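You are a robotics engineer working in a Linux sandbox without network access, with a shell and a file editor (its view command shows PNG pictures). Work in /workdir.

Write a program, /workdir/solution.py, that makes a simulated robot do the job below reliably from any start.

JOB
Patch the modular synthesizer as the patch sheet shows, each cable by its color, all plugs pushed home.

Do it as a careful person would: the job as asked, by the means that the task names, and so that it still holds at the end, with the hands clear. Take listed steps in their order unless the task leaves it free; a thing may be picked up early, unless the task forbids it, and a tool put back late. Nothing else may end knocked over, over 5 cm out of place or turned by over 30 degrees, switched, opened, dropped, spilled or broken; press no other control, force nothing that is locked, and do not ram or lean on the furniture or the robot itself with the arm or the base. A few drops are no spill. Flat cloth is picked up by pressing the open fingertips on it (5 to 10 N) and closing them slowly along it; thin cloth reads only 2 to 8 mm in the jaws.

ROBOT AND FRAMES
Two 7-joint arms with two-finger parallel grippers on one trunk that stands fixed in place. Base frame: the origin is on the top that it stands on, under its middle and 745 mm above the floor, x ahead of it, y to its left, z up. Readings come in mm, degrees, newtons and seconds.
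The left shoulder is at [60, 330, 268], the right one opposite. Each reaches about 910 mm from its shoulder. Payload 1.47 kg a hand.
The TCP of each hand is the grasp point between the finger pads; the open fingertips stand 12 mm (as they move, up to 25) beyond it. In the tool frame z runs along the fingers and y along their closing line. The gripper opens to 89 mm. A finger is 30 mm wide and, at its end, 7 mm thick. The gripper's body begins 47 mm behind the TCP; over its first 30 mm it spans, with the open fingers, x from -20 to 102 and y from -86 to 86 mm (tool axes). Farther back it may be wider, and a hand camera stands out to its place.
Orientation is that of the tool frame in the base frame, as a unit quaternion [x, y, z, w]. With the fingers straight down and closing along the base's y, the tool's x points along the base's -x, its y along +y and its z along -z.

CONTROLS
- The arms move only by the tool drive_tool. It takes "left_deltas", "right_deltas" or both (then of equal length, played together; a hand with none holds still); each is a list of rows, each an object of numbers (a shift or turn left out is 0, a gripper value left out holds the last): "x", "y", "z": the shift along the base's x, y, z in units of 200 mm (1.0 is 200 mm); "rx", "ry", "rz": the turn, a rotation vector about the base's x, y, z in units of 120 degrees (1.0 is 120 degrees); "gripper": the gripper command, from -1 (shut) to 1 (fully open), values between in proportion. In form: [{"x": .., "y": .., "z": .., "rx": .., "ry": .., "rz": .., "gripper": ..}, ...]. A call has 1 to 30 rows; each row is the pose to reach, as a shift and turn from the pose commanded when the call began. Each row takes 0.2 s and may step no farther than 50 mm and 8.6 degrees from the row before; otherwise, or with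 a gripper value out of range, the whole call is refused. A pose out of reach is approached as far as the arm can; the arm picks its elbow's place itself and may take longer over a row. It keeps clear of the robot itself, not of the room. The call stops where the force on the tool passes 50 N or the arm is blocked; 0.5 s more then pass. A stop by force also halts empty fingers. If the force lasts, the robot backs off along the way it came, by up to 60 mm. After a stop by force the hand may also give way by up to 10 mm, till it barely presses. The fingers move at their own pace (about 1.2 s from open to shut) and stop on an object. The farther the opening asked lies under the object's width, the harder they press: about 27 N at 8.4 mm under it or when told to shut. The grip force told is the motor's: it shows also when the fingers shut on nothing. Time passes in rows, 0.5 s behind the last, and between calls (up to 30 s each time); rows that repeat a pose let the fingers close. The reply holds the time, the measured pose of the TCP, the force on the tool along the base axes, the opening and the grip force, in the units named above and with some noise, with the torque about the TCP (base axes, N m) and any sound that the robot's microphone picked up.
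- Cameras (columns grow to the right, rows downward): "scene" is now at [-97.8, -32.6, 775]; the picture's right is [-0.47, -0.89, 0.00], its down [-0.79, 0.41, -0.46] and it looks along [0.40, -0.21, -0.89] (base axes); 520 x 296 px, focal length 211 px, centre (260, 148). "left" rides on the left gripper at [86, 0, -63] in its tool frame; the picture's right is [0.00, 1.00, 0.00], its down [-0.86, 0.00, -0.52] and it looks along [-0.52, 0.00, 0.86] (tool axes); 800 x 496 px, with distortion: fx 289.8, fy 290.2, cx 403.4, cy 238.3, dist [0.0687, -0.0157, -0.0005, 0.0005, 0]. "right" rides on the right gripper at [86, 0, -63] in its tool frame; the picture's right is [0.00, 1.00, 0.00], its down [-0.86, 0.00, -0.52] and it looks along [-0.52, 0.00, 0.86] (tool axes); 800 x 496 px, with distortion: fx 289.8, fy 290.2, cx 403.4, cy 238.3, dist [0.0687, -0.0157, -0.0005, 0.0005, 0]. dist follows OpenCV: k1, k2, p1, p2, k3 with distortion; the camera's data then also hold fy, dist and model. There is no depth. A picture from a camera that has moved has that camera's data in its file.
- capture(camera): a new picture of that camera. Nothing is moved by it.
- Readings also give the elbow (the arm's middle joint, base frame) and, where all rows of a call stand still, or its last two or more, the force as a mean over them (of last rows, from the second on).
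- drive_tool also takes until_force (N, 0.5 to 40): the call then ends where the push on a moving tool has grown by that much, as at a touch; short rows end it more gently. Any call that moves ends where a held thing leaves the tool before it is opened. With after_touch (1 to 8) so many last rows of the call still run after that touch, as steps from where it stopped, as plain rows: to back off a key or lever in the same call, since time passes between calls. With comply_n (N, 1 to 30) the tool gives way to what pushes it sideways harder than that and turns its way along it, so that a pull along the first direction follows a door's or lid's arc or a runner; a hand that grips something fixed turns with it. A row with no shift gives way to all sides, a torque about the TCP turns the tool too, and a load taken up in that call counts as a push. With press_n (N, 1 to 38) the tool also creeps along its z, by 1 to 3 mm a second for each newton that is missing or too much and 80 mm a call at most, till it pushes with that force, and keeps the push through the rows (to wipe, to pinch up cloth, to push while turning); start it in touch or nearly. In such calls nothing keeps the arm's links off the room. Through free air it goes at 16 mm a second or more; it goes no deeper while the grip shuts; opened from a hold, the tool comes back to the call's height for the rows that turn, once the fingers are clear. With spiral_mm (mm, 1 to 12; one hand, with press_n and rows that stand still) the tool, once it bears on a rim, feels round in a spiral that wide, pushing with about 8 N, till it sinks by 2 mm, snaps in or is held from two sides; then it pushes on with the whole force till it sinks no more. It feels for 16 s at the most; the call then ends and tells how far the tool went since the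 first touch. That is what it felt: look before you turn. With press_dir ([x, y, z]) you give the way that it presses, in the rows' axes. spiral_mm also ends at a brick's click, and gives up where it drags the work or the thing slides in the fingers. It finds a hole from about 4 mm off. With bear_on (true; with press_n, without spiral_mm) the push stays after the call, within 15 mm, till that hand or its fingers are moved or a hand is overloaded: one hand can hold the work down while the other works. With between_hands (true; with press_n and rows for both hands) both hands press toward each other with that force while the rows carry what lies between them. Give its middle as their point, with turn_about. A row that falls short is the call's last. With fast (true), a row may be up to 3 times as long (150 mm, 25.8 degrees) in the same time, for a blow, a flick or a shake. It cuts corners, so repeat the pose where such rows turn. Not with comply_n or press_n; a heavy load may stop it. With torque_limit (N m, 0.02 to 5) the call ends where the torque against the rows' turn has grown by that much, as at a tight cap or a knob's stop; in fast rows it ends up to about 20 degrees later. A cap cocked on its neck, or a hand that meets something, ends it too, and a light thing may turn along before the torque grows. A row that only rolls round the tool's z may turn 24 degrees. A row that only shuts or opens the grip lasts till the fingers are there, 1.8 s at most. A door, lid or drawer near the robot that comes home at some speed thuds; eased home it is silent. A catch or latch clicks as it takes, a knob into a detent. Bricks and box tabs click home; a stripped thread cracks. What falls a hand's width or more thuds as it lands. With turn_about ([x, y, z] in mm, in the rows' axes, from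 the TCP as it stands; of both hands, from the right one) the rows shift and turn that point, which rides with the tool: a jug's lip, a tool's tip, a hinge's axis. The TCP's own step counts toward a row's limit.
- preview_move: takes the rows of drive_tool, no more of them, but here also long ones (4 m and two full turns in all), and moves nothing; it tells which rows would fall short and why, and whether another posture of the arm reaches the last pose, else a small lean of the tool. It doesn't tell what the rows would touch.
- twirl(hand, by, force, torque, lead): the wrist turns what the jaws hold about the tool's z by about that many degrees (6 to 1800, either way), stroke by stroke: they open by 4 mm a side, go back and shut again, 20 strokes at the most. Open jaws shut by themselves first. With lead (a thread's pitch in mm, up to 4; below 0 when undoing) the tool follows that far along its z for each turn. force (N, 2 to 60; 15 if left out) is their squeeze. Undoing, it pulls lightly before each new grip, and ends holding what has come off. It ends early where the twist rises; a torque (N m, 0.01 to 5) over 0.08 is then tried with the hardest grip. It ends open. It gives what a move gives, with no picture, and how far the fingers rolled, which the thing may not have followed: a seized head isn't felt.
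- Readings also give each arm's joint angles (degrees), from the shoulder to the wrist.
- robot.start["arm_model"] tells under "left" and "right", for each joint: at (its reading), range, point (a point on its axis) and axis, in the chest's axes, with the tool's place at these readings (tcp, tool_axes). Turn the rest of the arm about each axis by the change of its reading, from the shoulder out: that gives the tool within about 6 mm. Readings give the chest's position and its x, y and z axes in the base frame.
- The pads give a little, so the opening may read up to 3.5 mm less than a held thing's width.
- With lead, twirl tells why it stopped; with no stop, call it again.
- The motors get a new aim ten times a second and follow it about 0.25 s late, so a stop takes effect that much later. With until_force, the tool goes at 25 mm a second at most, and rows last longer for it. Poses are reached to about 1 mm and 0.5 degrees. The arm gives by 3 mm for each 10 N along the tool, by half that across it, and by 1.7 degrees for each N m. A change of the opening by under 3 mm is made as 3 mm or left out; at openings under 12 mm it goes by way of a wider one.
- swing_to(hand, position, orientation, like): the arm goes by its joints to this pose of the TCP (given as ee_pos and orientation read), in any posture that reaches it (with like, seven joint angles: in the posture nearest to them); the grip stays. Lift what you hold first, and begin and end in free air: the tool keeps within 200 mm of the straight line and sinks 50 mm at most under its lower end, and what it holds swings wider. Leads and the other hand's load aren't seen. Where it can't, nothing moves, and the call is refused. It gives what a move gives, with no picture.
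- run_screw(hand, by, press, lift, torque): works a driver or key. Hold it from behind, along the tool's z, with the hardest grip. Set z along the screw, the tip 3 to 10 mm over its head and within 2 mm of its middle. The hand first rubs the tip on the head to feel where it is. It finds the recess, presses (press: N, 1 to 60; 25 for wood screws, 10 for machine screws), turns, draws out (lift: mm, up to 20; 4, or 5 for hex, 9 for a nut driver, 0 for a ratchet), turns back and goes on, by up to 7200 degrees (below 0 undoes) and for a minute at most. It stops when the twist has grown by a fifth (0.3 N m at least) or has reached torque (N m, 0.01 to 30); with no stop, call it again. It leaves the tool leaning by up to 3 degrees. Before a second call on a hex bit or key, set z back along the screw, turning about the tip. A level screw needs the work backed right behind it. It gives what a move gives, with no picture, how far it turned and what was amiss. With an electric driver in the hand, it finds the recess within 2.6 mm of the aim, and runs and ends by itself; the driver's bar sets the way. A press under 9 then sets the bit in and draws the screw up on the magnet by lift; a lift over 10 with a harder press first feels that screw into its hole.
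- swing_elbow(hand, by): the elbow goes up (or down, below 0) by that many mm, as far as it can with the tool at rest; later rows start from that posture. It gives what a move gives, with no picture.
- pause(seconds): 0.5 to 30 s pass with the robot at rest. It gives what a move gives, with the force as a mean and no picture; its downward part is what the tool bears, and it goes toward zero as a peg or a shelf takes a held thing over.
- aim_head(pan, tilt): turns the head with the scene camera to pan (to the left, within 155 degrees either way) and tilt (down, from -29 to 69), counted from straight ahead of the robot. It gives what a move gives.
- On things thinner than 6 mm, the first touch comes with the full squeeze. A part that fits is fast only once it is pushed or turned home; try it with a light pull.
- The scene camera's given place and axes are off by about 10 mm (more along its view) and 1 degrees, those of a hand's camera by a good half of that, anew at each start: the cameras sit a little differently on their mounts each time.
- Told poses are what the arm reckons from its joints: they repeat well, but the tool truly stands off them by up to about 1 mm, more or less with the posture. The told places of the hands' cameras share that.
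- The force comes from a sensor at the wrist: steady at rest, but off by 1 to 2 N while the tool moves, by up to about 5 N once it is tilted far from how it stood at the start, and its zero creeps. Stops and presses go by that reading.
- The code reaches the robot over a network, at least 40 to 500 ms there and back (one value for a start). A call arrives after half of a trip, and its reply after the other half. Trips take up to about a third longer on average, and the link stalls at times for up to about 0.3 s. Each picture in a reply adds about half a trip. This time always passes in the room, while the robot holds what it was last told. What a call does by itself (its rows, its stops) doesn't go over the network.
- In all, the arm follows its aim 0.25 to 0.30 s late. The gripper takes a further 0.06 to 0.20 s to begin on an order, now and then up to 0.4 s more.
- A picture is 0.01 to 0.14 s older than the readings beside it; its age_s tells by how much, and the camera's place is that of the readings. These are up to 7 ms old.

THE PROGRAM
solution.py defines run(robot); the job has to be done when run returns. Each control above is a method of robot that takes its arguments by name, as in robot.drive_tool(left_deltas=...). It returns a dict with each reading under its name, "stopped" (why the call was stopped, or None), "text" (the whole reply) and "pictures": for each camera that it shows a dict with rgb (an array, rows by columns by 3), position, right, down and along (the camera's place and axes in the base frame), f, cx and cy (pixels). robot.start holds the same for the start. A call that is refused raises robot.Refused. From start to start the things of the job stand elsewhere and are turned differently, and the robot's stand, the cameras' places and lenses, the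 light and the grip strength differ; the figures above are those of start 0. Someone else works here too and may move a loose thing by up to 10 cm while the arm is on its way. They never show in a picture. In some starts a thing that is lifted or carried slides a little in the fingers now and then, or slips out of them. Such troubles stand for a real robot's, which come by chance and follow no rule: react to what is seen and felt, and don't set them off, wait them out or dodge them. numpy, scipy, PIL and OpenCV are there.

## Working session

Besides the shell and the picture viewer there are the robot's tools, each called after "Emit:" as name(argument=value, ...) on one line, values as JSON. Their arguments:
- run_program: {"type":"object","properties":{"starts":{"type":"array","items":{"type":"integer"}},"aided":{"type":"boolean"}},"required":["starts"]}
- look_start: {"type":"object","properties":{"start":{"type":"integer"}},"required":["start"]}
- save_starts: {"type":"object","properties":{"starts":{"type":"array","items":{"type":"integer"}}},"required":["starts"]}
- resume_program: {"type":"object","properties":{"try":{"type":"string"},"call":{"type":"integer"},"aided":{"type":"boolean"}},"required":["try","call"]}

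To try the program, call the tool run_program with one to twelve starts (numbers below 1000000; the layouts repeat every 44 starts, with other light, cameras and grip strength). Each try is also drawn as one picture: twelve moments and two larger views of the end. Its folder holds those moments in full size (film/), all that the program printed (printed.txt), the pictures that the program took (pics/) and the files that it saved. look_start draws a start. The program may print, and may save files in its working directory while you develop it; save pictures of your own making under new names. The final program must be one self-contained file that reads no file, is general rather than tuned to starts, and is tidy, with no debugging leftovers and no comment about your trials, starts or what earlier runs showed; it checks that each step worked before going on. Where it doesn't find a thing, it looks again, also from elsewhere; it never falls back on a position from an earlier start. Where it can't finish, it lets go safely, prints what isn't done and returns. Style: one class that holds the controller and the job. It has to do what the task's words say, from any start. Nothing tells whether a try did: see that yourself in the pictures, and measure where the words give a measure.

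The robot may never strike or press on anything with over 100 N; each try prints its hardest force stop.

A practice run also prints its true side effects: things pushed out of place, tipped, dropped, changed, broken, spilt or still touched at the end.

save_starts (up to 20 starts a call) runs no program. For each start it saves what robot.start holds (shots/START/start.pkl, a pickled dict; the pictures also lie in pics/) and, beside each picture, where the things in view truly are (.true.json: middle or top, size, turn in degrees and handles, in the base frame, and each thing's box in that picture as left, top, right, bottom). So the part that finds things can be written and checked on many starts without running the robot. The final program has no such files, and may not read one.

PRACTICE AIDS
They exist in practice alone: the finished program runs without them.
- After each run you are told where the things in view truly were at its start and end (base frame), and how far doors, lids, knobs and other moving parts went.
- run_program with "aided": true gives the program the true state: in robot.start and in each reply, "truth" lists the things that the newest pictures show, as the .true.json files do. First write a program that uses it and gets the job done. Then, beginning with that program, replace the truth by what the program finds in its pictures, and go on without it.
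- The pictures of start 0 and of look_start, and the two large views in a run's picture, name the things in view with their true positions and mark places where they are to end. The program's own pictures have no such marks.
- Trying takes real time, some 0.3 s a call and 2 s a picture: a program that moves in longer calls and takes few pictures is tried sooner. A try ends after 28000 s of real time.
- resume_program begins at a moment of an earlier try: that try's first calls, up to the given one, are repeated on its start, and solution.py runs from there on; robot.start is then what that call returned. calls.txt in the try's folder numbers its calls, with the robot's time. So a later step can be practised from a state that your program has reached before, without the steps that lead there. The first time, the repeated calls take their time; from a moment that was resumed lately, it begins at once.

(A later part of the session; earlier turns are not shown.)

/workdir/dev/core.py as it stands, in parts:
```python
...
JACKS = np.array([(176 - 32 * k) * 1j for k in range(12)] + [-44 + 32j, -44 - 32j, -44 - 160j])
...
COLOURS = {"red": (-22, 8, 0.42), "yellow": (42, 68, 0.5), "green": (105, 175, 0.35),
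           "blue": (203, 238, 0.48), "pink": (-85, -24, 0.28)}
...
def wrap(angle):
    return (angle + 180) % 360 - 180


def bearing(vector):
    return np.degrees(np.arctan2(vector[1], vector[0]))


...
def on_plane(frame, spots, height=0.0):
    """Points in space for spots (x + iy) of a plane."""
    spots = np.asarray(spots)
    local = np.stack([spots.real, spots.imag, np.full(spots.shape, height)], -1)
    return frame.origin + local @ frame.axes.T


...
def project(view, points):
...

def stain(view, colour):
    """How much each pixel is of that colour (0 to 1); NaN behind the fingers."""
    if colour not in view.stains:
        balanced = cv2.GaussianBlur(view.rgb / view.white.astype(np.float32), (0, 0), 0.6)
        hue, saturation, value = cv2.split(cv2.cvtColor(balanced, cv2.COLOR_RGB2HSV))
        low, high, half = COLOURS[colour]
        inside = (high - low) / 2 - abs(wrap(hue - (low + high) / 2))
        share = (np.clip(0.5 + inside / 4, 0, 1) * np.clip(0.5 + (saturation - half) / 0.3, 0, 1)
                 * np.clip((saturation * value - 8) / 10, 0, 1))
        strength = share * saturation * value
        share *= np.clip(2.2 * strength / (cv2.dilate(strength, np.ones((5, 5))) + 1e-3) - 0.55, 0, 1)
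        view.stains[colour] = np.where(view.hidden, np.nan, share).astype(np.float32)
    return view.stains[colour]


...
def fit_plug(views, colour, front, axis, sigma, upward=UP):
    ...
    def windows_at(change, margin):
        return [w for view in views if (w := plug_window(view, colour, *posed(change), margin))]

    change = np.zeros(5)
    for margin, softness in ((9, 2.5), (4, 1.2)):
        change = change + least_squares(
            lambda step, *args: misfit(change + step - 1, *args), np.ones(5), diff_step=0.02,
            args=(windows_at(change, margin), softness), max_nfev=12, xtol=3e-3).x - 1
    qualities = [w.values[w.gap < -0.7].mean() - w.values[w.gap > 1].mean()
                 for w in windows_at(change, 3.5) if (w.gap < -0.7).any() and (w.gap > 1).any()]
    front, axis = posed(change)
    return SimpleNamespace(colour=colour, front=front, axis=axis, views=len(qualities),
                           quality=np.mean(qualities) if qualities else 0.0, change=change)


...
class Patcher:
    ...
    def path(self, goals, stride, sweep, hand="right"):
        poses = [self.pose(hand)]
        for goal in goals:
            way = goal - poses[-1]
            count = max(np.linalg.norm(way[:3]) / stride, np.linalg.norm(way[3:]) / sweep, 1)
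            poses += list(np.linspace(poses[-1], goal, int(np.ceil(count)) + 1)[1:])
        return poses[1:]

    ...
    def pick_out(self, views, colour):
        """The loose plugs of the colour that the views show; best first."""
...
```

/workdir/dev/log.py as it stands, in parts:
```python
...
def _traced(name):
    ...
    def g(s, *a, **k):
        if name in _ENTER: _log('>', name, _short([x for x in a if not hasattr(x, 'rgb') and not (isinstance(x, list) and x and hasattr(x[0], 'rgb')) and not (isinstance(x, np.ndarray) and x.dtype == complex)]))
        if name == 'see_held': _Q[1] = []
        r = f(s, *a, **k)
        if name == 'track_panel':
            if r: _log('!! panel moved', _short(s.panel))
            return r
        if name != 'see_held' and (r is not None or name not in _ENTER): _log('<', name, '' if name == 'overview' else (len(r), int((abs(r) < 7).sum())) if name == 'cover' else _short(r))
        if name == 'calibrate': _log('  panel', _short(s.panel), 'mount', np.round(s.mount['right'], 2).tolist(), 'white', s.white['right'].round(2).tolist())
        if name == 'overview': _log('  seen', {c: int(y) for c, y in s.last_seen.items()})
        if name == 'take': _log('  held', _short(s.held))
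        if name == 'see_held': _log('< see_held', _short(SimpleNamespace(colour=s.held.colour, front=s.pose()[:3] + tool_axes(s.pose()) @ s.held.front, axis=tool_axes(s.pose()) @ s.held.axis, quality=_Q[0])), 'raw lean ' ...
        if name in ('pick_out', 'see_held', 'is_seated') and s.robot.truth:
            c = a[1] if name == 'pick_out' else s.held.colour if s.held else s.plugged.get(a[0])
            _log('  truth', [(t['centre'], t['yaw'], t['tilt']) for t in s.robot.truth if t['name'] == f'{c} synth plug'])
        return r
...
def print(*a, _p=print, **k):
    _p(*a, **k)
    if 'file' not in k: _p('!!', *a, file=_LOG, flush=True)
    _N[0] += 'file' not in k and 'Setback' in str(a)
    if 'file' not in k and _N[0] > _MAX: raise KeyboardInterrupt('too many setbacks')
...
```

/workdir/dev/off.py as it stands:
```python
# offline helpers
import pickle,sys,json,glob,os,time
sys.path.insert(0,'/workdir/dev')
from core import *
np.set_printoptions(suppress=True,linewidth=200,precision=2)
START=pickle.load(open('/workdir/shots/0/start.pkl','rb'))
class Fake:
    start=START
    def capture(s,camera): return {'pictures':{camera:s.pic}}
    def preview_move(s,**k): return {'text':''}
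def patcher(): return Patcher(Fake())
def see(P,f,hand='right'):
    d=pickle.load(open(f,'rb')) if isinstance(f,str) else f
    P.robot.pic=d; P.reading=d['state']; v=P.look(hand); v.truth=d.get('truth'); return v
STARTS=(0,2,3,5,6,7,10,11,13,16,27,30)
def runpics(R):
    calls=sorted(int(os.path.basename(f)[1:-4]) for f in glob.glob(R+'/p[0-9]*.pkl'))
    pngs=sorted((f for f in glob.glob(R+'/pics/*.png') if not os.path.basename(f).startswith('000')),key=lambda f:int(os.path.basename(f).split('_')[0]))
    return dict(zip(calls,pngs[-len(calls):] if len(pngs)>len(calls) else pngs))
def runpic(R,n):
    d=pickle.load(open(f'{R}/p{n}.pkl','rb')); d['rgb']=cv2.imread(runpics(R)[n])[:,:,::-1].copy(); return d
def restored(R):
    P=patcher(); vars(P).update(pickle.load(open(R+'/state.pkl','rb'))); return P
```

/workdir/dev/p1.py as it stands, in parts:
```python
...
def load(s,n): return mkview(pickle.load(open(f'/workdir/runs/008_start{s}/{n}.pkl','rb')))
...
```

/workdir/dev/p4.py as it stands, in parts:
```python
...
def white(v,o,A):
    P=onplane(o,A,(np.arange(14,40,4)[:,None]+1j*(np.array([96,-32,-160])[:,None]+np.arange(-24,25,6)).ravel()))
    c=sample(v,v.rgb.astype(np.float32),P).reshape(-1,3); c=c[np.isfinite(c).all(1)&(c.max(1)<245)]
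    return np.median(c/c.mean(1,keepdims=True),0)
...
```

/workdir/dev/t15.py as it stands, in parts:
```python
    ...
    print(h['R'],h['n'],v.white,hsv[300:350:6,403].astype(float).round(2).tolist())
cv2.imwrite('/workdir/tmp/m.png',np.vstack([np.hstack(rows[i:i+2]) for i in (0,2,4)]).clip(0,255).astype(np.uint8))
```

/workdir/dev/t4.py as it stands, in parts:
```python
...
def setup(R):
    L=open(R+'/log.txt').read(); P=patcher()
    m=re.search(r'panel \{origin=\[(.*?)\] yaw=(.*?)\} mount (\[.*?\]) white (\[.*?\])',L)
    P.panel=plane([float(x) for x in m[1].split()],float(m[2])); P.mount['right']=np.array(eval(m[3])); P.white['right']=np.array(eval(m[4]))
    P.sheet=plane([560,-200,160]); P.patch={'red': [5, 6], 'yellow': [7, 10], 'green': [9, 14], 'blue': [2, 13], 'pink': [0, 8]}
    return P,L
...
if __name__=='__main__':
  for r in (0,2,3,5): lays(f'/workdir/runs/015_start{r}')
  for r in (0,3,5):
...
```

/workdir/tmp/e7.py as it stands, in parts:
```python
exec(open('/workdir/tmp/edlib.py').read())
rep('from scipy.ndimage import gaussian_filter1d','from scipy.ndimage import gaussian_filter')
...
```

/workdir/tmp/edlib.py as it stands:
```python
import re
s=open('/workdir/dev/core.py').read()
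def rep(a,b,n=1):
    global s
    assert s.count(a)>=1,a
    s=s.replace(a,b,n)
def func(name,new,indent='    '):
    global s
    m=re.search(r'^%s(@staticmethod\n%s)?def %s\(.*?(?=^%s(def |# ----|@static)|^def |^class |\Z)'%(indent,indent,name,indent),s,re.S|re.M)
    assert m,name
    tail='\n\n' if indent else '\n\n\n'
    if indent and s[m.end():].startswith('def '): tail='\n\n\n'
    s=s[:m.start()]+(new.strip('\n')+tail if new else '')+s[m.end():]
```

```bash
cd /workdir && cat > tmp/e30.py <<'EOF'
exec(open('/workdir/tmp/edlib.py').read())
rep('''def stain(view, colour):
    """How much each pixel is of that colour (0 to 1); NaN behind the fingers."""
    if colour not in view.stains:
        balanced = cv2.GaussianBlur(view.rgb / view.white.astype(np.float32), (0, 0), 0.6)
        hue, saturation, value = cv2.split(cv2.cvtColor(balanced, cv2.COLOR_RGB2HSV))
''','''def balanced(view):
    """The picture without its colour cast; what is overexposed stays white."""
    return np.minimum(view.rgb / view.white, 255 / view.white.max()).astype(np.float32)


def stain(view, colour):
    """How much each pixel is of that colour (0 to 1); NaN behind the fingers."""
    if colour not in view.stains:
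        image = cv2.GaussianBlur(balanced(view), (0, 0), 0.6)
        hue, saturation, value = cv2.split(cv2.cvtColor(image, cv2.COLOR_RGB2HSV))
''')
rep('''    balanced = cv2.GaussianBlur(view.rgb / view.white.astype(np.float32), (0, 0), 0.6)
    vivid = np.ptp(balanced, axis=2) / (balanced.max(2) + 30) > 0.27
''','''    image = cv2.GaussianBlur(balanced(view), (0, 0), 0.6)
    vivid = np.ptp(image, axis=2) / (image.max(2) + 30) > 0.27
''')
rep('''    qualities = [w.values[w.gap < -0.7].mean() - w.values[w.gap > 1].mean()
                 for w in windows_at(change, 3.5) if (w.gap < -0.7).any() and (w.gap > 1).any()]
''','''    parts = [(w.values[w.gap < -0.7], w.values[w.gap > 1]) for w in windows_at(change, 3.5)]
    qualities = [(inside.mean() - outside.mean()) / max(np.percentile(inside, 85), 0.6)
                 for inside, outside in parts if inside.size and outside.size]
''')
open('/workdir/dev/core.py','w').write(s)
EOF
python3 tmp/e30.py; cd dev; cat > t19.py <<'EOF'
# regression of pick_out: python3 t19.py module part  -> tmp/pick_<module>_<part>.pkl
import sys,importlib
mod=sys.argv[1]; sys.path.insert(0,'/workdir/dev'); C=importlib.import_module(mod); sys.modules['core']=C
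from t4 import *
O=[o for o in pickle.load(open('/workdir/tmp/picks.pkl','rb')) if '015_' not in o['R']]
part=sys.argv[2]
O=O[int(part)::2] if part in '01' else [o for o in O if o['found']!=len([t for t in o['T'] if t[2]>30])]
res=[]; fp=C.fit_plug
for o in O:
    P,L=setup(o['R']); c=o['colour'].split(',')[0]; vs=[]
    for n,f in zip(o['ns'],o['files']):
        d=pickle.load(open(f"{o['R']}/p{n}.pkl",'rb')); d['rgb']=cv2.imread(f)[:,:,::-1].copy(); vs.append(see(P,d))
    P.plugged={j:c for j in range(15) for t in o['T'] if t[2]<15 and np.linalg.norm(on_plane(P.panel,JACKS[j])[:2]-t[0][:2])<6}
    fits=[]
    def spy(*a,**k):
        r=fp(*a,**k); fits.append(r); return r
    C.fit_plug=spy
    plugs=P.pick_out(vs,c)
    def err(p):
        E=[(np.linalg.norm(p.front-11*p.axis-t[0]),abs(wrap(bearing(p.axis)-t[1]-90)),k) for k,t in enumerate(o['T'])]
        return min(E) if E else (99,0,-1)
    res.append(dict(o,plugs=[(p.quality,*err(p)) for p in plugs],fits=[(p.quality,p.views,*err(p)) for p in fits]))
pickle.dump(res,open(f'/workdir/tmp/pick_{mod}_{part}.pkl','wb'))
EOF
cat > t20.py <<'EOF'
import pickle,sys,glob,numpy as np
R=[r for f in sorted(glob.glob(f'/workdir/tmp/pick_{sys.argv[1]}_[{sys.argv[2] if len(sys.argv)>2 else "01"}].pkl')) for r in pickle.load(open(f,'rb'))]
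tq=[];fq=[]
for r in sorted(R,key=lambda r:(r['R'],r['ns'])):
    loose=[k for k,t in enumerate(r['T']) if t[2]>30]
    good=[p for p in r['plugs'] if p[1]<5 and p[2]<20]
    best=[max([f[0] for f in r['fits'] if f[4]==k and f[2]<5 and f[3]<20 and f[1]>1],default=-1) for k in loose]; tq+=best
    false=max([f[0] for f in r['fits'] if f[2]>30 and f[1]>1],default=0); fq.append(false)
    if len(good)!=len(loose) or len(good)!=len(r['plugs']) or min(best,default=1)<0.8 or false>0.7: print(r['R'][14:],r['ns'][0],r['colour'][:3],[np.round(p[:3],2).tolist() for p in r['plugs']],'best',np.round(best,2),'false %.2f'%false)
print(len(R),'true',np.percentile(tq,[2,5,10,25,50]).round(2),'false',np.percentile(fq,[50,75,90,95,99]).round(2))
EOF
export OMP_NUM_THREADS=1; time (python3 -W ignore t19.py core 0 & python3 -W ignore t19.py core 1; wait); python3 t20.py core
```

```text
016_start0 25 blu [[0.99, 2.4, 179.8], [0.99, 2.26, 179.94]] best [-1 -1] false 0.50
016_start0 148 red [[0.98, 2.28, 179.53], [0.97, 2.48, 179.68]] best [-1 -1] false 0.00
016_start0 181 red [[0.93, 2.73, 179.44]] best [-1] false 0.56
016_start0 252 yel [[0.96, 2.93, 179.64], [0.95, 3.51, 179.52]] best [-1 -1] false 0.00
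016_start0 351 gre [[0.99, 2.07, 179.75], [0.98, 2.16, 179.66]] best [-1 -1] false 0.00
016_start0 384 gre [[0.97, 2.57, 0.18]] best [0.97] false 0.74
016_start2 25 blu [[0.99, 1.52, 179.76], [0.99, 1.65, 179.84]] best [-1 -1] false 0.54
016_start2 122 red [[0.95, 1.54, 179.76], [0.94, 2.18, 179.79]] best [-1 -1] false 0.00
016_start2 155 red [[0.89, 2.18, 179.96]] best [-1] false 0.55
016_start2 221 yel [[0.95, 2.3, 179.8], [0.92, 1.83, 179.88]] best [-1 -1] false 0.45
016_start2 318 gre [[0.99, 1.62, 180.0], [0.99, 1.44, 179.82]] best [-1 -1] false 0.50
016_start2 351 gre [[0.99, 1.09, 179.29]] best [-1] false 0.64
016_start2 431 pin [[0.95, 1.56, 179.77], [0.94, 2.66, 179.13]] best [-1 -1] false 0.00
016_start3 25 blu [[1.0, 1.77, 179.07], [0.99, 1.75, 179.15]] best [-1 -1] false 0.56
016_start3 122 red [[0.97, 1.34, 179.09], [0.96, 1.8, 179.48]] best [-1 -1] false 0.48
016_start3 155 red [[0.94, 1.74, 178.19], [0.87, 2.47, 179.79]] best [-1 -1] false 0.45
016_start3 167 red [[0.92, 1.71, 177.75], [0.91, 2.48, 179.27]] best [-1 -1] false 0.35
016_start3 242 red [[0.78, 1.11, 10.41]] best [0.78] false 0.49
016_start3 507 yel [[0.96, 2.03, 179.23], [0.94, 2.25, 179.14]] best [-1 -1] false 0.48
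016_start3 604 gre [[0.99, 1.0, 178.9], [0.99, 0.63, 179.29]] best [-1 -1] false 0.51
016_start5 25 blu [[0.99, 0.86, 179.99], [0.99, 1.09, 179.92]] best [-1 -1] false 0.00
016_start5 122 red [[0.97, 1.66, 179.8], [0.96, 1.24, 179.99]] best [-1 -1] false 0.00
016_start5 155 red [[0.94, 0.9, 179.77]] best [-1] false 0.56
016_start5 225 yel [[0.95, 0.54, 179.9], [0.96, 0.63, 179.98]] best [-1 -1] false 0.00
016_start5 323 gre [[0.99, 1.75, 179.93], [0.98, 1.68, 179.76]] best [-1 -1] false 0.00
016_start5 439 pin [[0.95, 1.3, 179.82], [0.95, 1.71, 179.56]] best [-1 -1] false 0.00
017_start12 25 blu [[0.99, 1.45, 179.88], [0.99, 1.53, 179.94]] best [-1 -1] false 0.52
017_start12 141 red [[0.96, 0.73, 179.58], [0.96, 0.88, 179.5]] best [-1 -1] false 0.00
017_start12 178 red [[0.89, 1.61, 179.21]] best [-1] false 0.70
017_start12 251 yel [[0.94, 1.31, 179.68], [0.91, 1.28, 179.26]] best [-1 -1] false 0.00
017_start12 356 gre [[0.99, 1.6, 179.84], [0.99, 0.91, 180.0]] best [-1 -1] false 0.00
017_start12 467 pin [[0.91, 1.06, 179.46], [0.9, 1.14, 179.58]] best [-1 -1] false 0.00
017_start14 25 blu [[0.99, 2.09, 179.57], [0.98, 1.99, 179.59]] best [-1 -1] false 0.00
017_start14 62 blu [[0.94, 2.78, 179.55]] best [-1] false 0.61
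017_start14 101 blu [[0.95, 2.11, 179.56]] best [-1] false 0.40
017_start14 213 red [[0.97, 2.54, 179.54], [0.97, 1.94, 179.57]] best [-1 -1] false 0.00
017_start14 331 yel [[0.95, 2.64, 179.62], [0.95, 3.33, 179.72]] best [-1 -1] false 0.00
017_start14 456 gre [[0.98, 1.84, 179.41], [0.98, 1.94, 179.25]] best [-1 -1] false 0.00
017_start14 493 gre [[0.98, 2.4, 0.17]] best [0.98] false 0.74
017_start14 574 pin [[0.96, 1.83, 179.6], [0.95, 1.75, 179.73]] best [-1 -1] false 0.48
017_start8 25 blu [[1.0, 3.27, 179.77], [1.0, 2.99, 179.94]] best [-1 -1] false 0.53
017_start8 62 blu [[0.99, 2.61, 179.66]] best [-1] false 0.49
017_start8 209 red [[0.96, 1.59, 179.75], [0.96, 2.15, 179.62]] best [-1 -1] false 0.00
017_start8 246 red [[0.92, 3.07, 179.85]] best [-1] false 0.55
017_start8 313 yel [[0.94, 3.29, 179.68], [0.92, 3.36, 179.95]] best [-1 -1] false 0.00
017_start8 427 gre [[0.99, 1.51, 179.78], [0.98, 1.96, 179.77]] best [-1 -1] false 0.00
017_start8 463 gre [[0.98, 1.57, 179.76], [0.98, 2.64, 161.03]] best [-1 -1] false 0.00
017_start8 529 gre [[0.98, 2.98, 11.98]] best [0.99] false 0.73
017_start8 622 pin [[0.94, 2.4, 179.99], [0.92, 2.64, 179.93]] best [-1 -1] false 0.00
017_start9 25 blu [[1.0, 1.6, 179.57], [1.0, 1.22, 179.59]] best [-1 -1] false 0.00
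017_start9 129 red [[0.98, 1.03, 179.92], [0.96, 1.8, 179.82]] best [-1 -1] false 0.00
017_start9 236 yel [[0.93, 1.14, 179.93], [0.93, 1.17, 179.95]] best [-1 -1] false 0.00
017_start9 342 gre [[0.98, 1.15, 179.85], [0.98, 1.63, 179.69]] best [-1 -1] false 0.00
017_start9 386 gre [[0.98, 1.41, 0.06], [0.9, 3.44, 177.67]] best [ 0.98 -1.  ] false 0.52
017_start9 439 gre [[0.77, 1.8, 0.15]] best [0.79] false 0.43
017_start9 452 gre [[0.76, 1.97, 0.38]] best [0.79] false 0.42
017_start9 465 gre [[0.76, 2.01, 0.48]] best [0.79] false 0.43
017_start9 504 gre [[0.79, 2.37, 0.2]] best [0.79] false 0.78
017_start9 519 gre [[0.79, 2.51, 0.21]] best [0.8] false 0.78
018_start1 25 blu [[1.0, 1.57, 179.65], [0.99, 0.71, 179.94]] best [-1 -1] false 0.53
018_start1 66 blu [[0.98, 1.2, 179.64]] best [-1] false 0.52
018_start1 149 red [[0.97, 0.49, 179.87], [0.97, 0.7, 179.76]] best [-1 -1] false 0.00
018_start1 189 red [[0.94, 0.98, 179.68]] best [-1] false 0.43
018_start1 265 yel [[0.95, 0.74, 179.89], [0.95, 1.43, 179.67]] best [-1 -1] false 0.47
018_start1 385 gre [[0.99, 0.43, 179.77], [0.98, 0.92, 179.93]] best [-1 -1] false 0.50
018_start1 426 gre [[0.99, 1.49, 179.98], [0.88, 1.28, 178.9]] best [-1 -1] false 0.43
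018_start1 483 gre [] best [-1] false 0.43
018_start1 489 gre [] best [-1] false 0.40
018_start1 495 gre [] best [-1] false 0.35
018_start1 613 pin [[0.93, 0.97, 179.99], [0.93, 0.78, 179.94]] best [-1 -1] false 0.00
018_start4 25 blu [[0.99, 1.67, 179.81], [0.99, 1.52, 179.32]] best [-1 -1] false 0.00
018_start4 146 red [[0.96, 1.03, 179.75], [0.95, 1.13, 179.87]] best [-1 -1] false 0.00
018_start4 187 red [[0.96, 1.57, 179.3]] best [-1] false 0.43
018_start4 272 yel [[0.95, 1.8, 179.95], [0.94, 1.83, 179.92]] best [-1 -1] false 0.00
018_start4 390 gre [[0.99, 1.06, 179.56], [0.98, 1.0, 179.37]] best [-1 -1] false 0.49
018_start4 509 pin [[0.92, 1.21, 179.87], [0.92, 1.27, 179.84]] best [-1 -1] false 0.00
018_start6 25 blu [[0.99, 3.12, 179.72], [0.98, 2.72, 179.87]] best [-1 -1] false 0.00
018_start6 66 blu [[0.95, 2.29, 179.2]] best [-1] false 0.61
018_start6 142 blu [[0.81, 2.51, 160.41]] best [-1] false 0.40
018_start6 235 blu [[0.79, 1.79, 0.9]] best [0.8] false 0.61
018_start6 321 red [[0.96, 2.68, 179.79], [0.95, 2.74, 179.77]] best [-1 -1] false 0.00
018_start6 462 yel [[0.94, 2.99, 179.73], [0.92, 3.63, 179.56]] best [-1 -1] false 0.00
018_start6 582 gre [[0.99, 2.5, 179.55], [0.98, 2.66, 179.41]] best [-1 -1] false 0.00
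018_start6 623 gre [[0.97, 2.66, 0.16]] best [0.97] false 0.72
018_start6 658 gre [] best [-1] false 0.67
018_start6 664 gre [] best [-1] false 0.74
018_start6 670 gre [[0.75, 4.86, 177.98]] best [-1] false 0.66
018_start6 700 gre [[0.97, 2.63, 179.98]] best [-1] false 0.68
018_start6 777 pin [[0.92, 2.73, 179.89], [0.9, 3.25, 179.99]] best [-1 -1] false 0.00
018_start7 25 blu [[0.99, 1.03, 179.6], [0.99, 0.85, 179.52]] best [-1 -1] false 0.51
018_start7 140 red [[0.94, 1.21, 179.57], [0.94, 1.41, 179.59]] best [-1 -1] false 0.00
018_start7 293 yel [[0.96, 1.4, 179.41], [0.96, 1.05, 179.68]] best [-1 -1] false 0.50
018_start7 439 gre [[0.99, 0.9, 179.52], [0.99, 0.81, 179.55]] best [-1 -1] false 0.00
018_start7 480 gre [[0.99, 1.09, 0.08]] best [0.99] false 0.74
018_start7 562 pin [[0.96, 1.13, 179.44], [0.96, 0.93, 179.6]] best [-1 -1] false 0.00
020_start10 25 blu [[0.98, 2.11, 179.96], [0.98, 2.4, 179.97]] best [-1 -1] false 0.00
020_start10 140 red [[0.95, 2.02, 179.75], [0.94, 1.88, 179.84]] best [-1 -1] false 0.00
020_start10 272 yel [[0.93, 2.57, 179.92], [0.91, 2.93, 179.67]] best [-1 -1] false 0.00
020_start10 450 pin [[0.95, 2.07, 179.64], [0.94, 1.98, 179.84]] best [-1 -1] false 0.00
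020_start10 575 gre [[0.97, 2.27, 179.43], [0.97, 2.24, 179.42]] best [-1 -1] false 0.00
020_start10 617 gre [[0.94, 1.73, 0.35]] best [0.95] false 0.74
020_start11 25 blu [[0.98, 1.86, 179.57], [0.98, 1.6, 179.28]] best [-1 -1] false 0.00
020_start11 143 red [[0.96, 1.5, 179.37], [0.95, 1.92, 179.66]] best [-1 -1] false 0.00
020_start11 184 red [[0.98, 2.76, 179.9]] best [-1] false 0.41
020_start11 266 yel [[0.95, 1.88, 179.91], [0.94, 2.49, 179.47]] best [-1 -1] false 0.00
020_start11 396 yel [[0.84, 5.07, 179.85]] best [-1] false 0.49
020_start11 428 yel [[0.75, 4.83, 179.05]] best [-1] false 0.40
020_start11 434 yel [] best [-1] false 0.50
020_start11 440 yel [[0.77, 4.18, 179.62]] best [-1] false 0.54
020_start11 598 pin [[0.96, 2.17, 179.46], [0.94, 1.63, 179.76]] best [-1 -1] false 0.00
020_start11 723 gre [[0.99, 1.08, 179.9], [0.98, 1.38, 179.26]] best [-1 -1] false 0.00
020_start11 764 gre [[0.98, 2.04, 179.77]] best [-1] false 0.79
020_start13 25 blu [[0.99, 1.25, 179.97], [0.99, 1.01, 179.78]] best [-1 -1] false 0.00
020_start13 66 blu [[0.96, 2.14, 179.15]] best [-1] false 0.56
020_start13 144 red [[0.98, 2.9, 179.87], [0.97, 2.5, 179.84]] best [-1 -1] false 0.00
020_start13 185 red [[0.96, 2.76, 179.95]] best [-1] false 0.47
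020_start13 268 yel [[0.96, 1.66, 179.94], [0.9, 1.8, 179.55]] best [-1 -1] false 0.00
020_start13 309 yel [[0.93, 1.14, 0.05], [0.87, 1.21, 175.56]] best [ 0.94 -1.  ] false 0.36
020_start13 322 yel [[0.84, 1.24, 0.36], [0.81, 1.82, 176.37]] best [ 0.86 -1.  ] false 0.00
020_start13 448 pin [[0.95, 2.57, 179.79], [0.94, 3.11, 179.67]] best [-1 -1] false 0.00
020_start13 573 gre [[0.99, 2.38, 179.77], [0.98, 2.72, 179.89]] best [-1 -1] false 0.00
020_start15 25 blu [[0.99, 1.16, 179.72], [0.99, 1.3, 179.35]] best [-1 -1] false 0.00
020_start15 145 red [[0.97, 1.28, 179.68], [0.97, 1.27, 179.79]] best [-1 -1] false 0.00
020_start15 277 yel [[0.96, 1.44, 179.34], [0.94, 1.29, 179.51]] best [-1 -1] false 0.49
020_start15 406 pin [[0.92, 1.28, 179.77], [0.89, 1.4, 179.83]] best [-1 -1] false 0.00
020_start15 446 pin [] best [0.74] false 0.43
020_start15 452 pin [] best [0.74] false 0.39
020_start15 458 pin [] best [-1] false 0.48
020_start15 504 pin [] best [-1] false 0.42
020_start15 510 pin [] best [-1] false 0.40
020_start15 516 pin [] best [-1] false 0.44
020_start15 643 gre [[0.99, 1.35, 179.67], [0.99, 1.27, 179.48]] best [-1 -1] false 0.00
020_start15 683 gre [[0.98, 1.25, 0.22]] best [0.99] false 0.76
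193 true [-1. -1. -1. -1. -1.] false [0.43 0.49 0.61 0.72 0.78]
real	6m19.856s
user	12m28.985s
sys	0m2.184s
```

```bash
cd /workdir/dev && sed -i 's/p\[2\]<20\]/abs(p[2]-90)>70]/; s/f\[3\]<20/abs(f[3]-90)>70/' t20.py && python3 t20.py core; cat > t18.py <<'EOF'
from t4 import *
rows=[]
for R,ns,c in (('020_start15',(446,448,450),'pink'),('020_start15',(504,506,508),'pink'),('020_start11',(428,430,432),'yellow'),('018_start6',(658,660,662),'green')):
    R='/workdir/runs/'+R; P,L=setup(R); row=[]
    for v in [see(P,runpic(R,n)) for n in ns]:
        t=[t for t in v.truth if t['name']==c+' synth plug' and t['tilt']>30] if v.truth else []
        if t: t0=t[0]
        x,y=project(v,np.array(t0['centre'])).round().astype(int).clip(40,[760,456])
        cr=lambda im:cv2.resize(im[y-40:y+40,x-40:x+40],None,fx=4,fy=4,interpolation=cv2.INTER_NEAREST)
        row+=[cr(v.rgb[:,:,::-1]),cr(np.nan_to_num(stain(v,c),nan=0.3)[...,None].repeat(3,2)*255)]
    rows.append(np.hstack(row))
cv2.imwrite('/workdir/tmp/m.png',np.vstack(rows).clip(0,255).astype(np.uint8))
EOF
python3 -W ignore t18.py
```

```text
016_start0 384 gre [[0.97, 2.57, 0.18]] best [0.97] false 0.74
016_start3 242 red [[0.78, 1.11, 10.41]] best [0.78] false 0.49
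017_start14 493 gre [[0.98, 2.4, 0.17]] best [0.98] false 0.74
017_start8 529 gre [[0.98, 2.98, 11.98]] best [0.99] false 0.73
017_start9 439 gre [[0.77, 1.8, 0.15]] best [0.79] false 0.43
017_start9 452 gre [[0.76, 1.97, 0.38]] best [0.79] false 0.42
017_start9 465 gre [[0.76, 2.01, 0.48]] best [0.79] false 0.43
017_start9 504 gre [[0.79, 2.37, 0.2]] best [0.79] false 0.78
017_start9 519 gre [[0.79, 2.51, 0.21]] best [0.8] false 0.78
018_start1 483 gre [] best [-1] false 0.43
018_start1 489 gre [] best [-1] false 0.40
018_start1 495 gre [] best [-1] false 0.35
018_start6 235 blu [[0.79, 1.79, 0.9]] best [0.8] false 0.61
018_start6 623 gre [[0.97, 2.66, 0.16]] best [0.97] false 0.72
018_start6 658 gre [] best [-1] false 0.67
018_start6 664 gre [] best [-1] false 0.74
018_start6 670 gre [[0.75, 4.86, 177.98]] best [0.75] false 0.66
018_start7 480 gre [[0.99, 1.09, 0.08]] best [0.99] false 0.74
020_start10 617 gre [[0.94, 1.73, 0.35]] best [0.95] false 0.74
020_start11 396 yel [[0.84, 5.07, 179.85]] best [-1] false 0.49
020_start11 428 yel [[0.75, 4.83, 179.05]] best [0.75] false 0.40
020_start11 434 yel [] best [0.68] false 0.50
020_start11 440 yel [[0.77, 4.18, 179.62]] best [0.77] false 0.54
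020_start11 764 gre [[0.98, 2.04, 179.77]] best [0.98] false 0.79
020_start15 446 pin [] best [0.74] false 0.43
020_start15 452 pin [] best [0.74] false 0.39
020_start15 458 pin [] best [-1] false 0.48
020_start15 504 pin [] best [-1] false 0.42
020_start15 510 pin [] best [-1] false 0.40
020_start15 516 pin [] best [-1] false 0.44
020_start15 683 gre [[0.98, 1.25, 0.22]] best [0.99] false 0.76
193 true [-1.    0.75  0.84  0.93  0.96] false [0.43 0.49 0.61 0.72 0.78]
```

View /workdir/tmp/m.png

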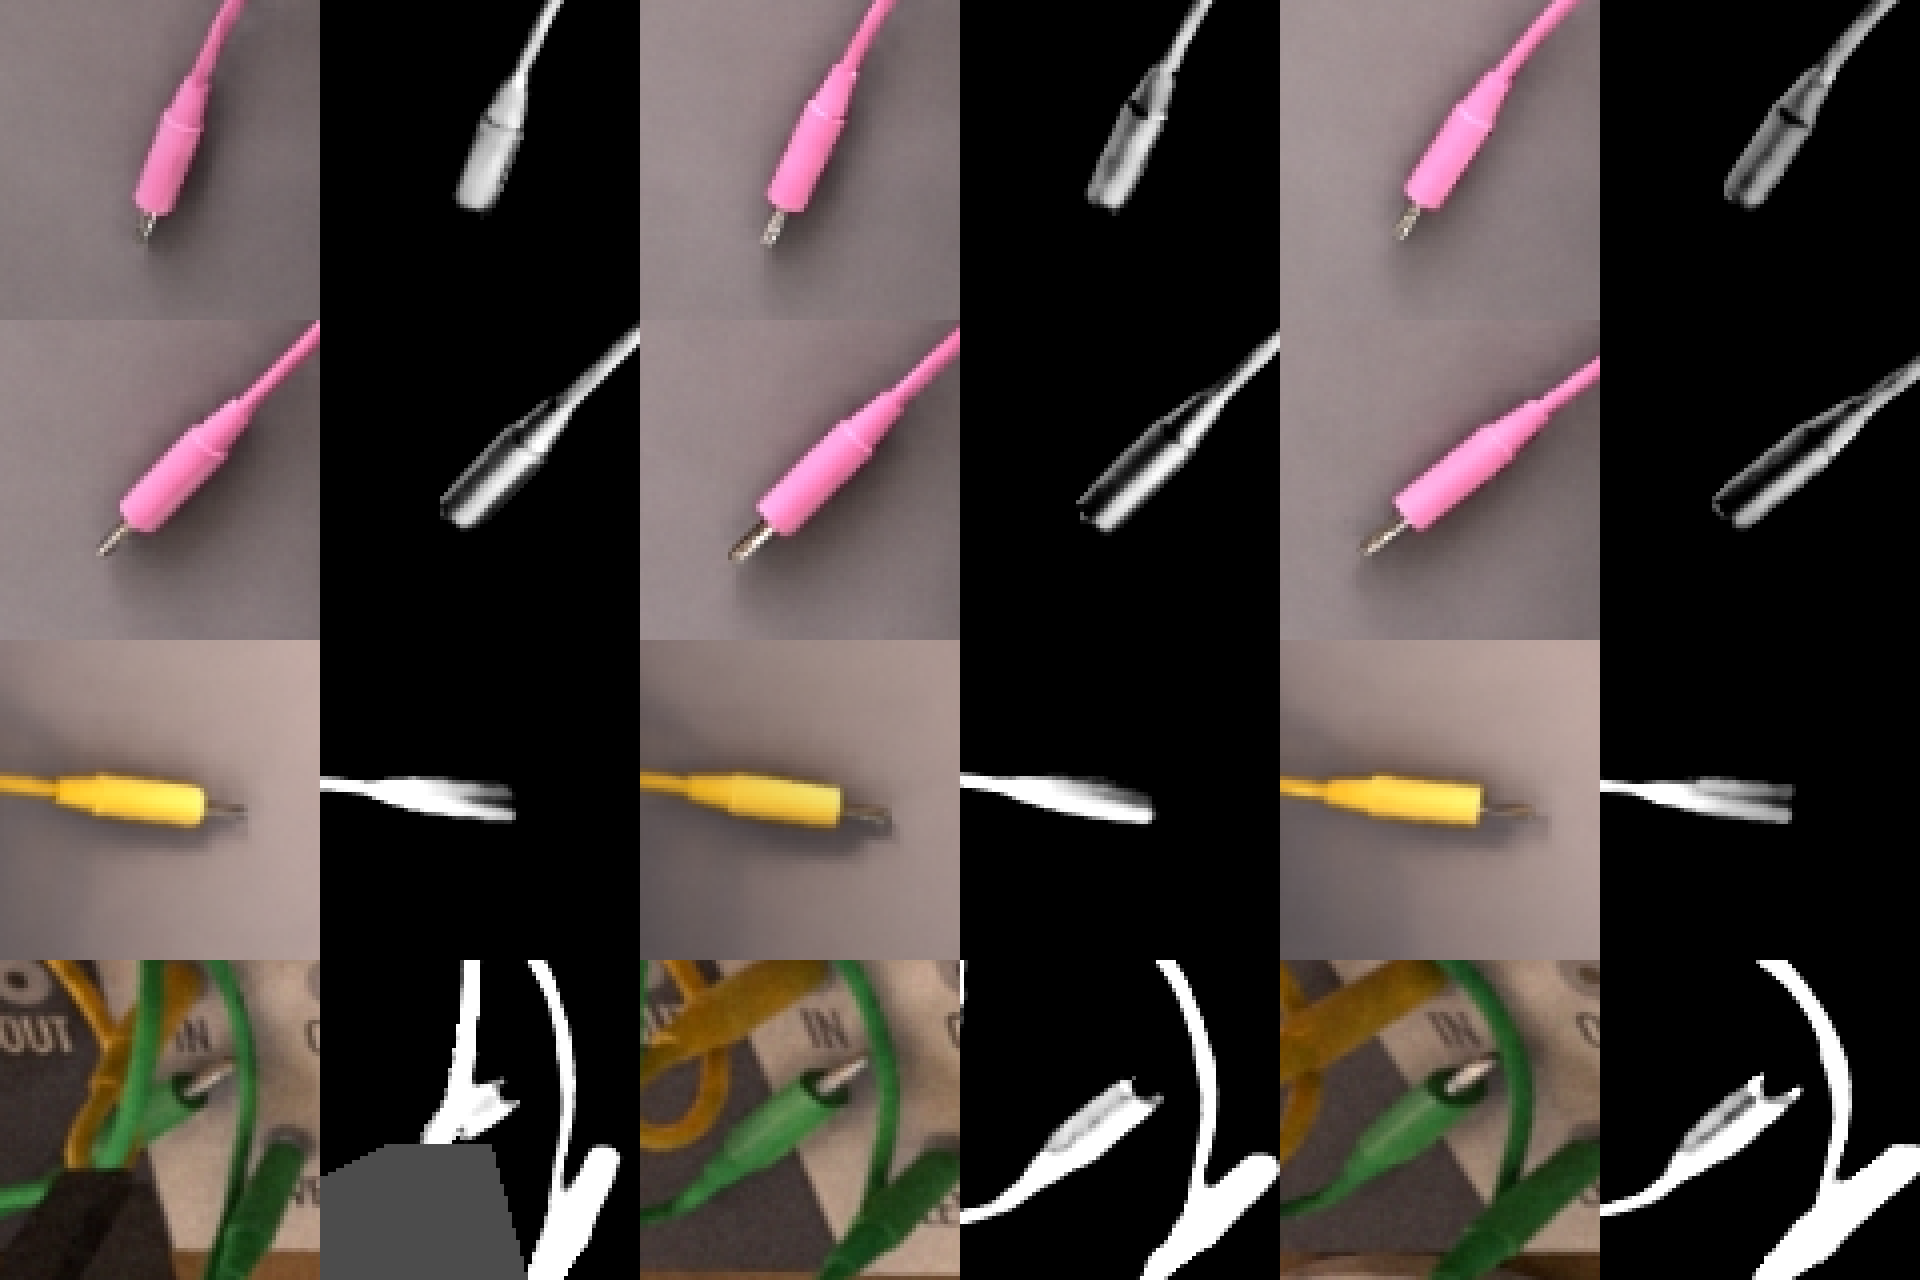

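```bash
cd /workdir && cat > tmp/e31.py <<'EOF'
exec(open('/workdir/tmp/edlib.py').read())
func('balanced','''def balanced(view):
    """The picture without its colour cast."""
    return cv2.GaussianBlur(view.rgb / view.white.astype(np.float32), (0, 0), 0.6)
''','')
func('stain','''def stain(view, colour):
    """How much each pixel is of that colour (0 to 1); NaN behind the fingers."""
    if colour not in view.stains:
        hue, saturation, value = cv2.split(cv2.cvtColor(balanced(view), cv2.COLOR_RGB2HSV))
        glare = np.clip((view.rgb.max(2) - 238) / 14, 0, 1)
        low, high, half = COLOURS[colour]
        inside = (high - low) / 2 + 12 * glare - abs(wrap(hue - (low + high) / 2))
        share = (np.clip(0.5 + inside / 4, 0, 1)
                 * np.clip(0.5 + (saturation - half * (1 - 0.28 * glare)) / 0.3, 0, 1)
                 * np.clip((saturation * value - 8) / 10, 0, 1))
        strength = share * saturation * value
        share *= np.clip(2.2 * strength / (cv2.dilate(strength, np.ones((5, 5))) + 1e-3) - 0.55, 0, 1)
        view.stains[colour] = np.where(view.hidden, np.nan, share).astype(np.float32)
    return view.stains[colour]
''','')
rep("    image = cv2.GaussianBlur(balanced(view), (0, 0), 0.6)\n","    image = balanced(view)\n")
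open('/workdir/dev/core.py','w').write(s)
EOF
python3 tmp/e31.py; cd dev; cat > t18.py <<'EOF'
from t4 import *
rows=[]
for R,ns,c in (('020_start15',(446,448,450),'pink'),('020_start15',(504,506,508),'pink'),('020_start11',(428,430,432),'yellow'),('020_start11',(494,496,498),'yellow')):
    R='/workdir/runs/'+R; P,L=setup(R); row=[]
    for v in [see(P,runpic(R,n)) for n in ns]:
        t=[t for t in v.truth if t['name']==c+' synth plug' and (t['tilt']>30 or ns[0]==494)] if v.truth else []
        if t: t0=t[0]
        x,y=project(v,np.array(t0['centre'])).round().astype(int).clip(50,[750,446])
        cr=lambda im:cv2.resize(im[y-50:y+50,x-50:x+50],None,fx=2,fy=2,interpolation=cv2.INTER_NEAREST)
        row+=[cr(v.rgb[:,:,::-1]),cr(np.nan_to_num(stain(v,c),nan=0.3)[...,None].repeat(3,2)*255)]
    rows.append(np.hstack(row))
    if ns[0] in (446,428): rows.append(cv2.resize(np.hstack([v.rgb[:,:,::-1]]+[np.nan_to_num(np.dstack([stain(v,k) for k in ks]),nan=0.3)*255 for ks in (('blue','green','red'),('pink','yellow','pink'))]),None,fx=.5,fy=.5,interpolation=cv2.INTER_AREA))
cv2.imwrite('/workdir/tmp/m.png',np.vstack(rows).clip(0,255).astype(np.uint8))
EOF
python3 -W ignore t18.py
```

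```text
(no output)
```

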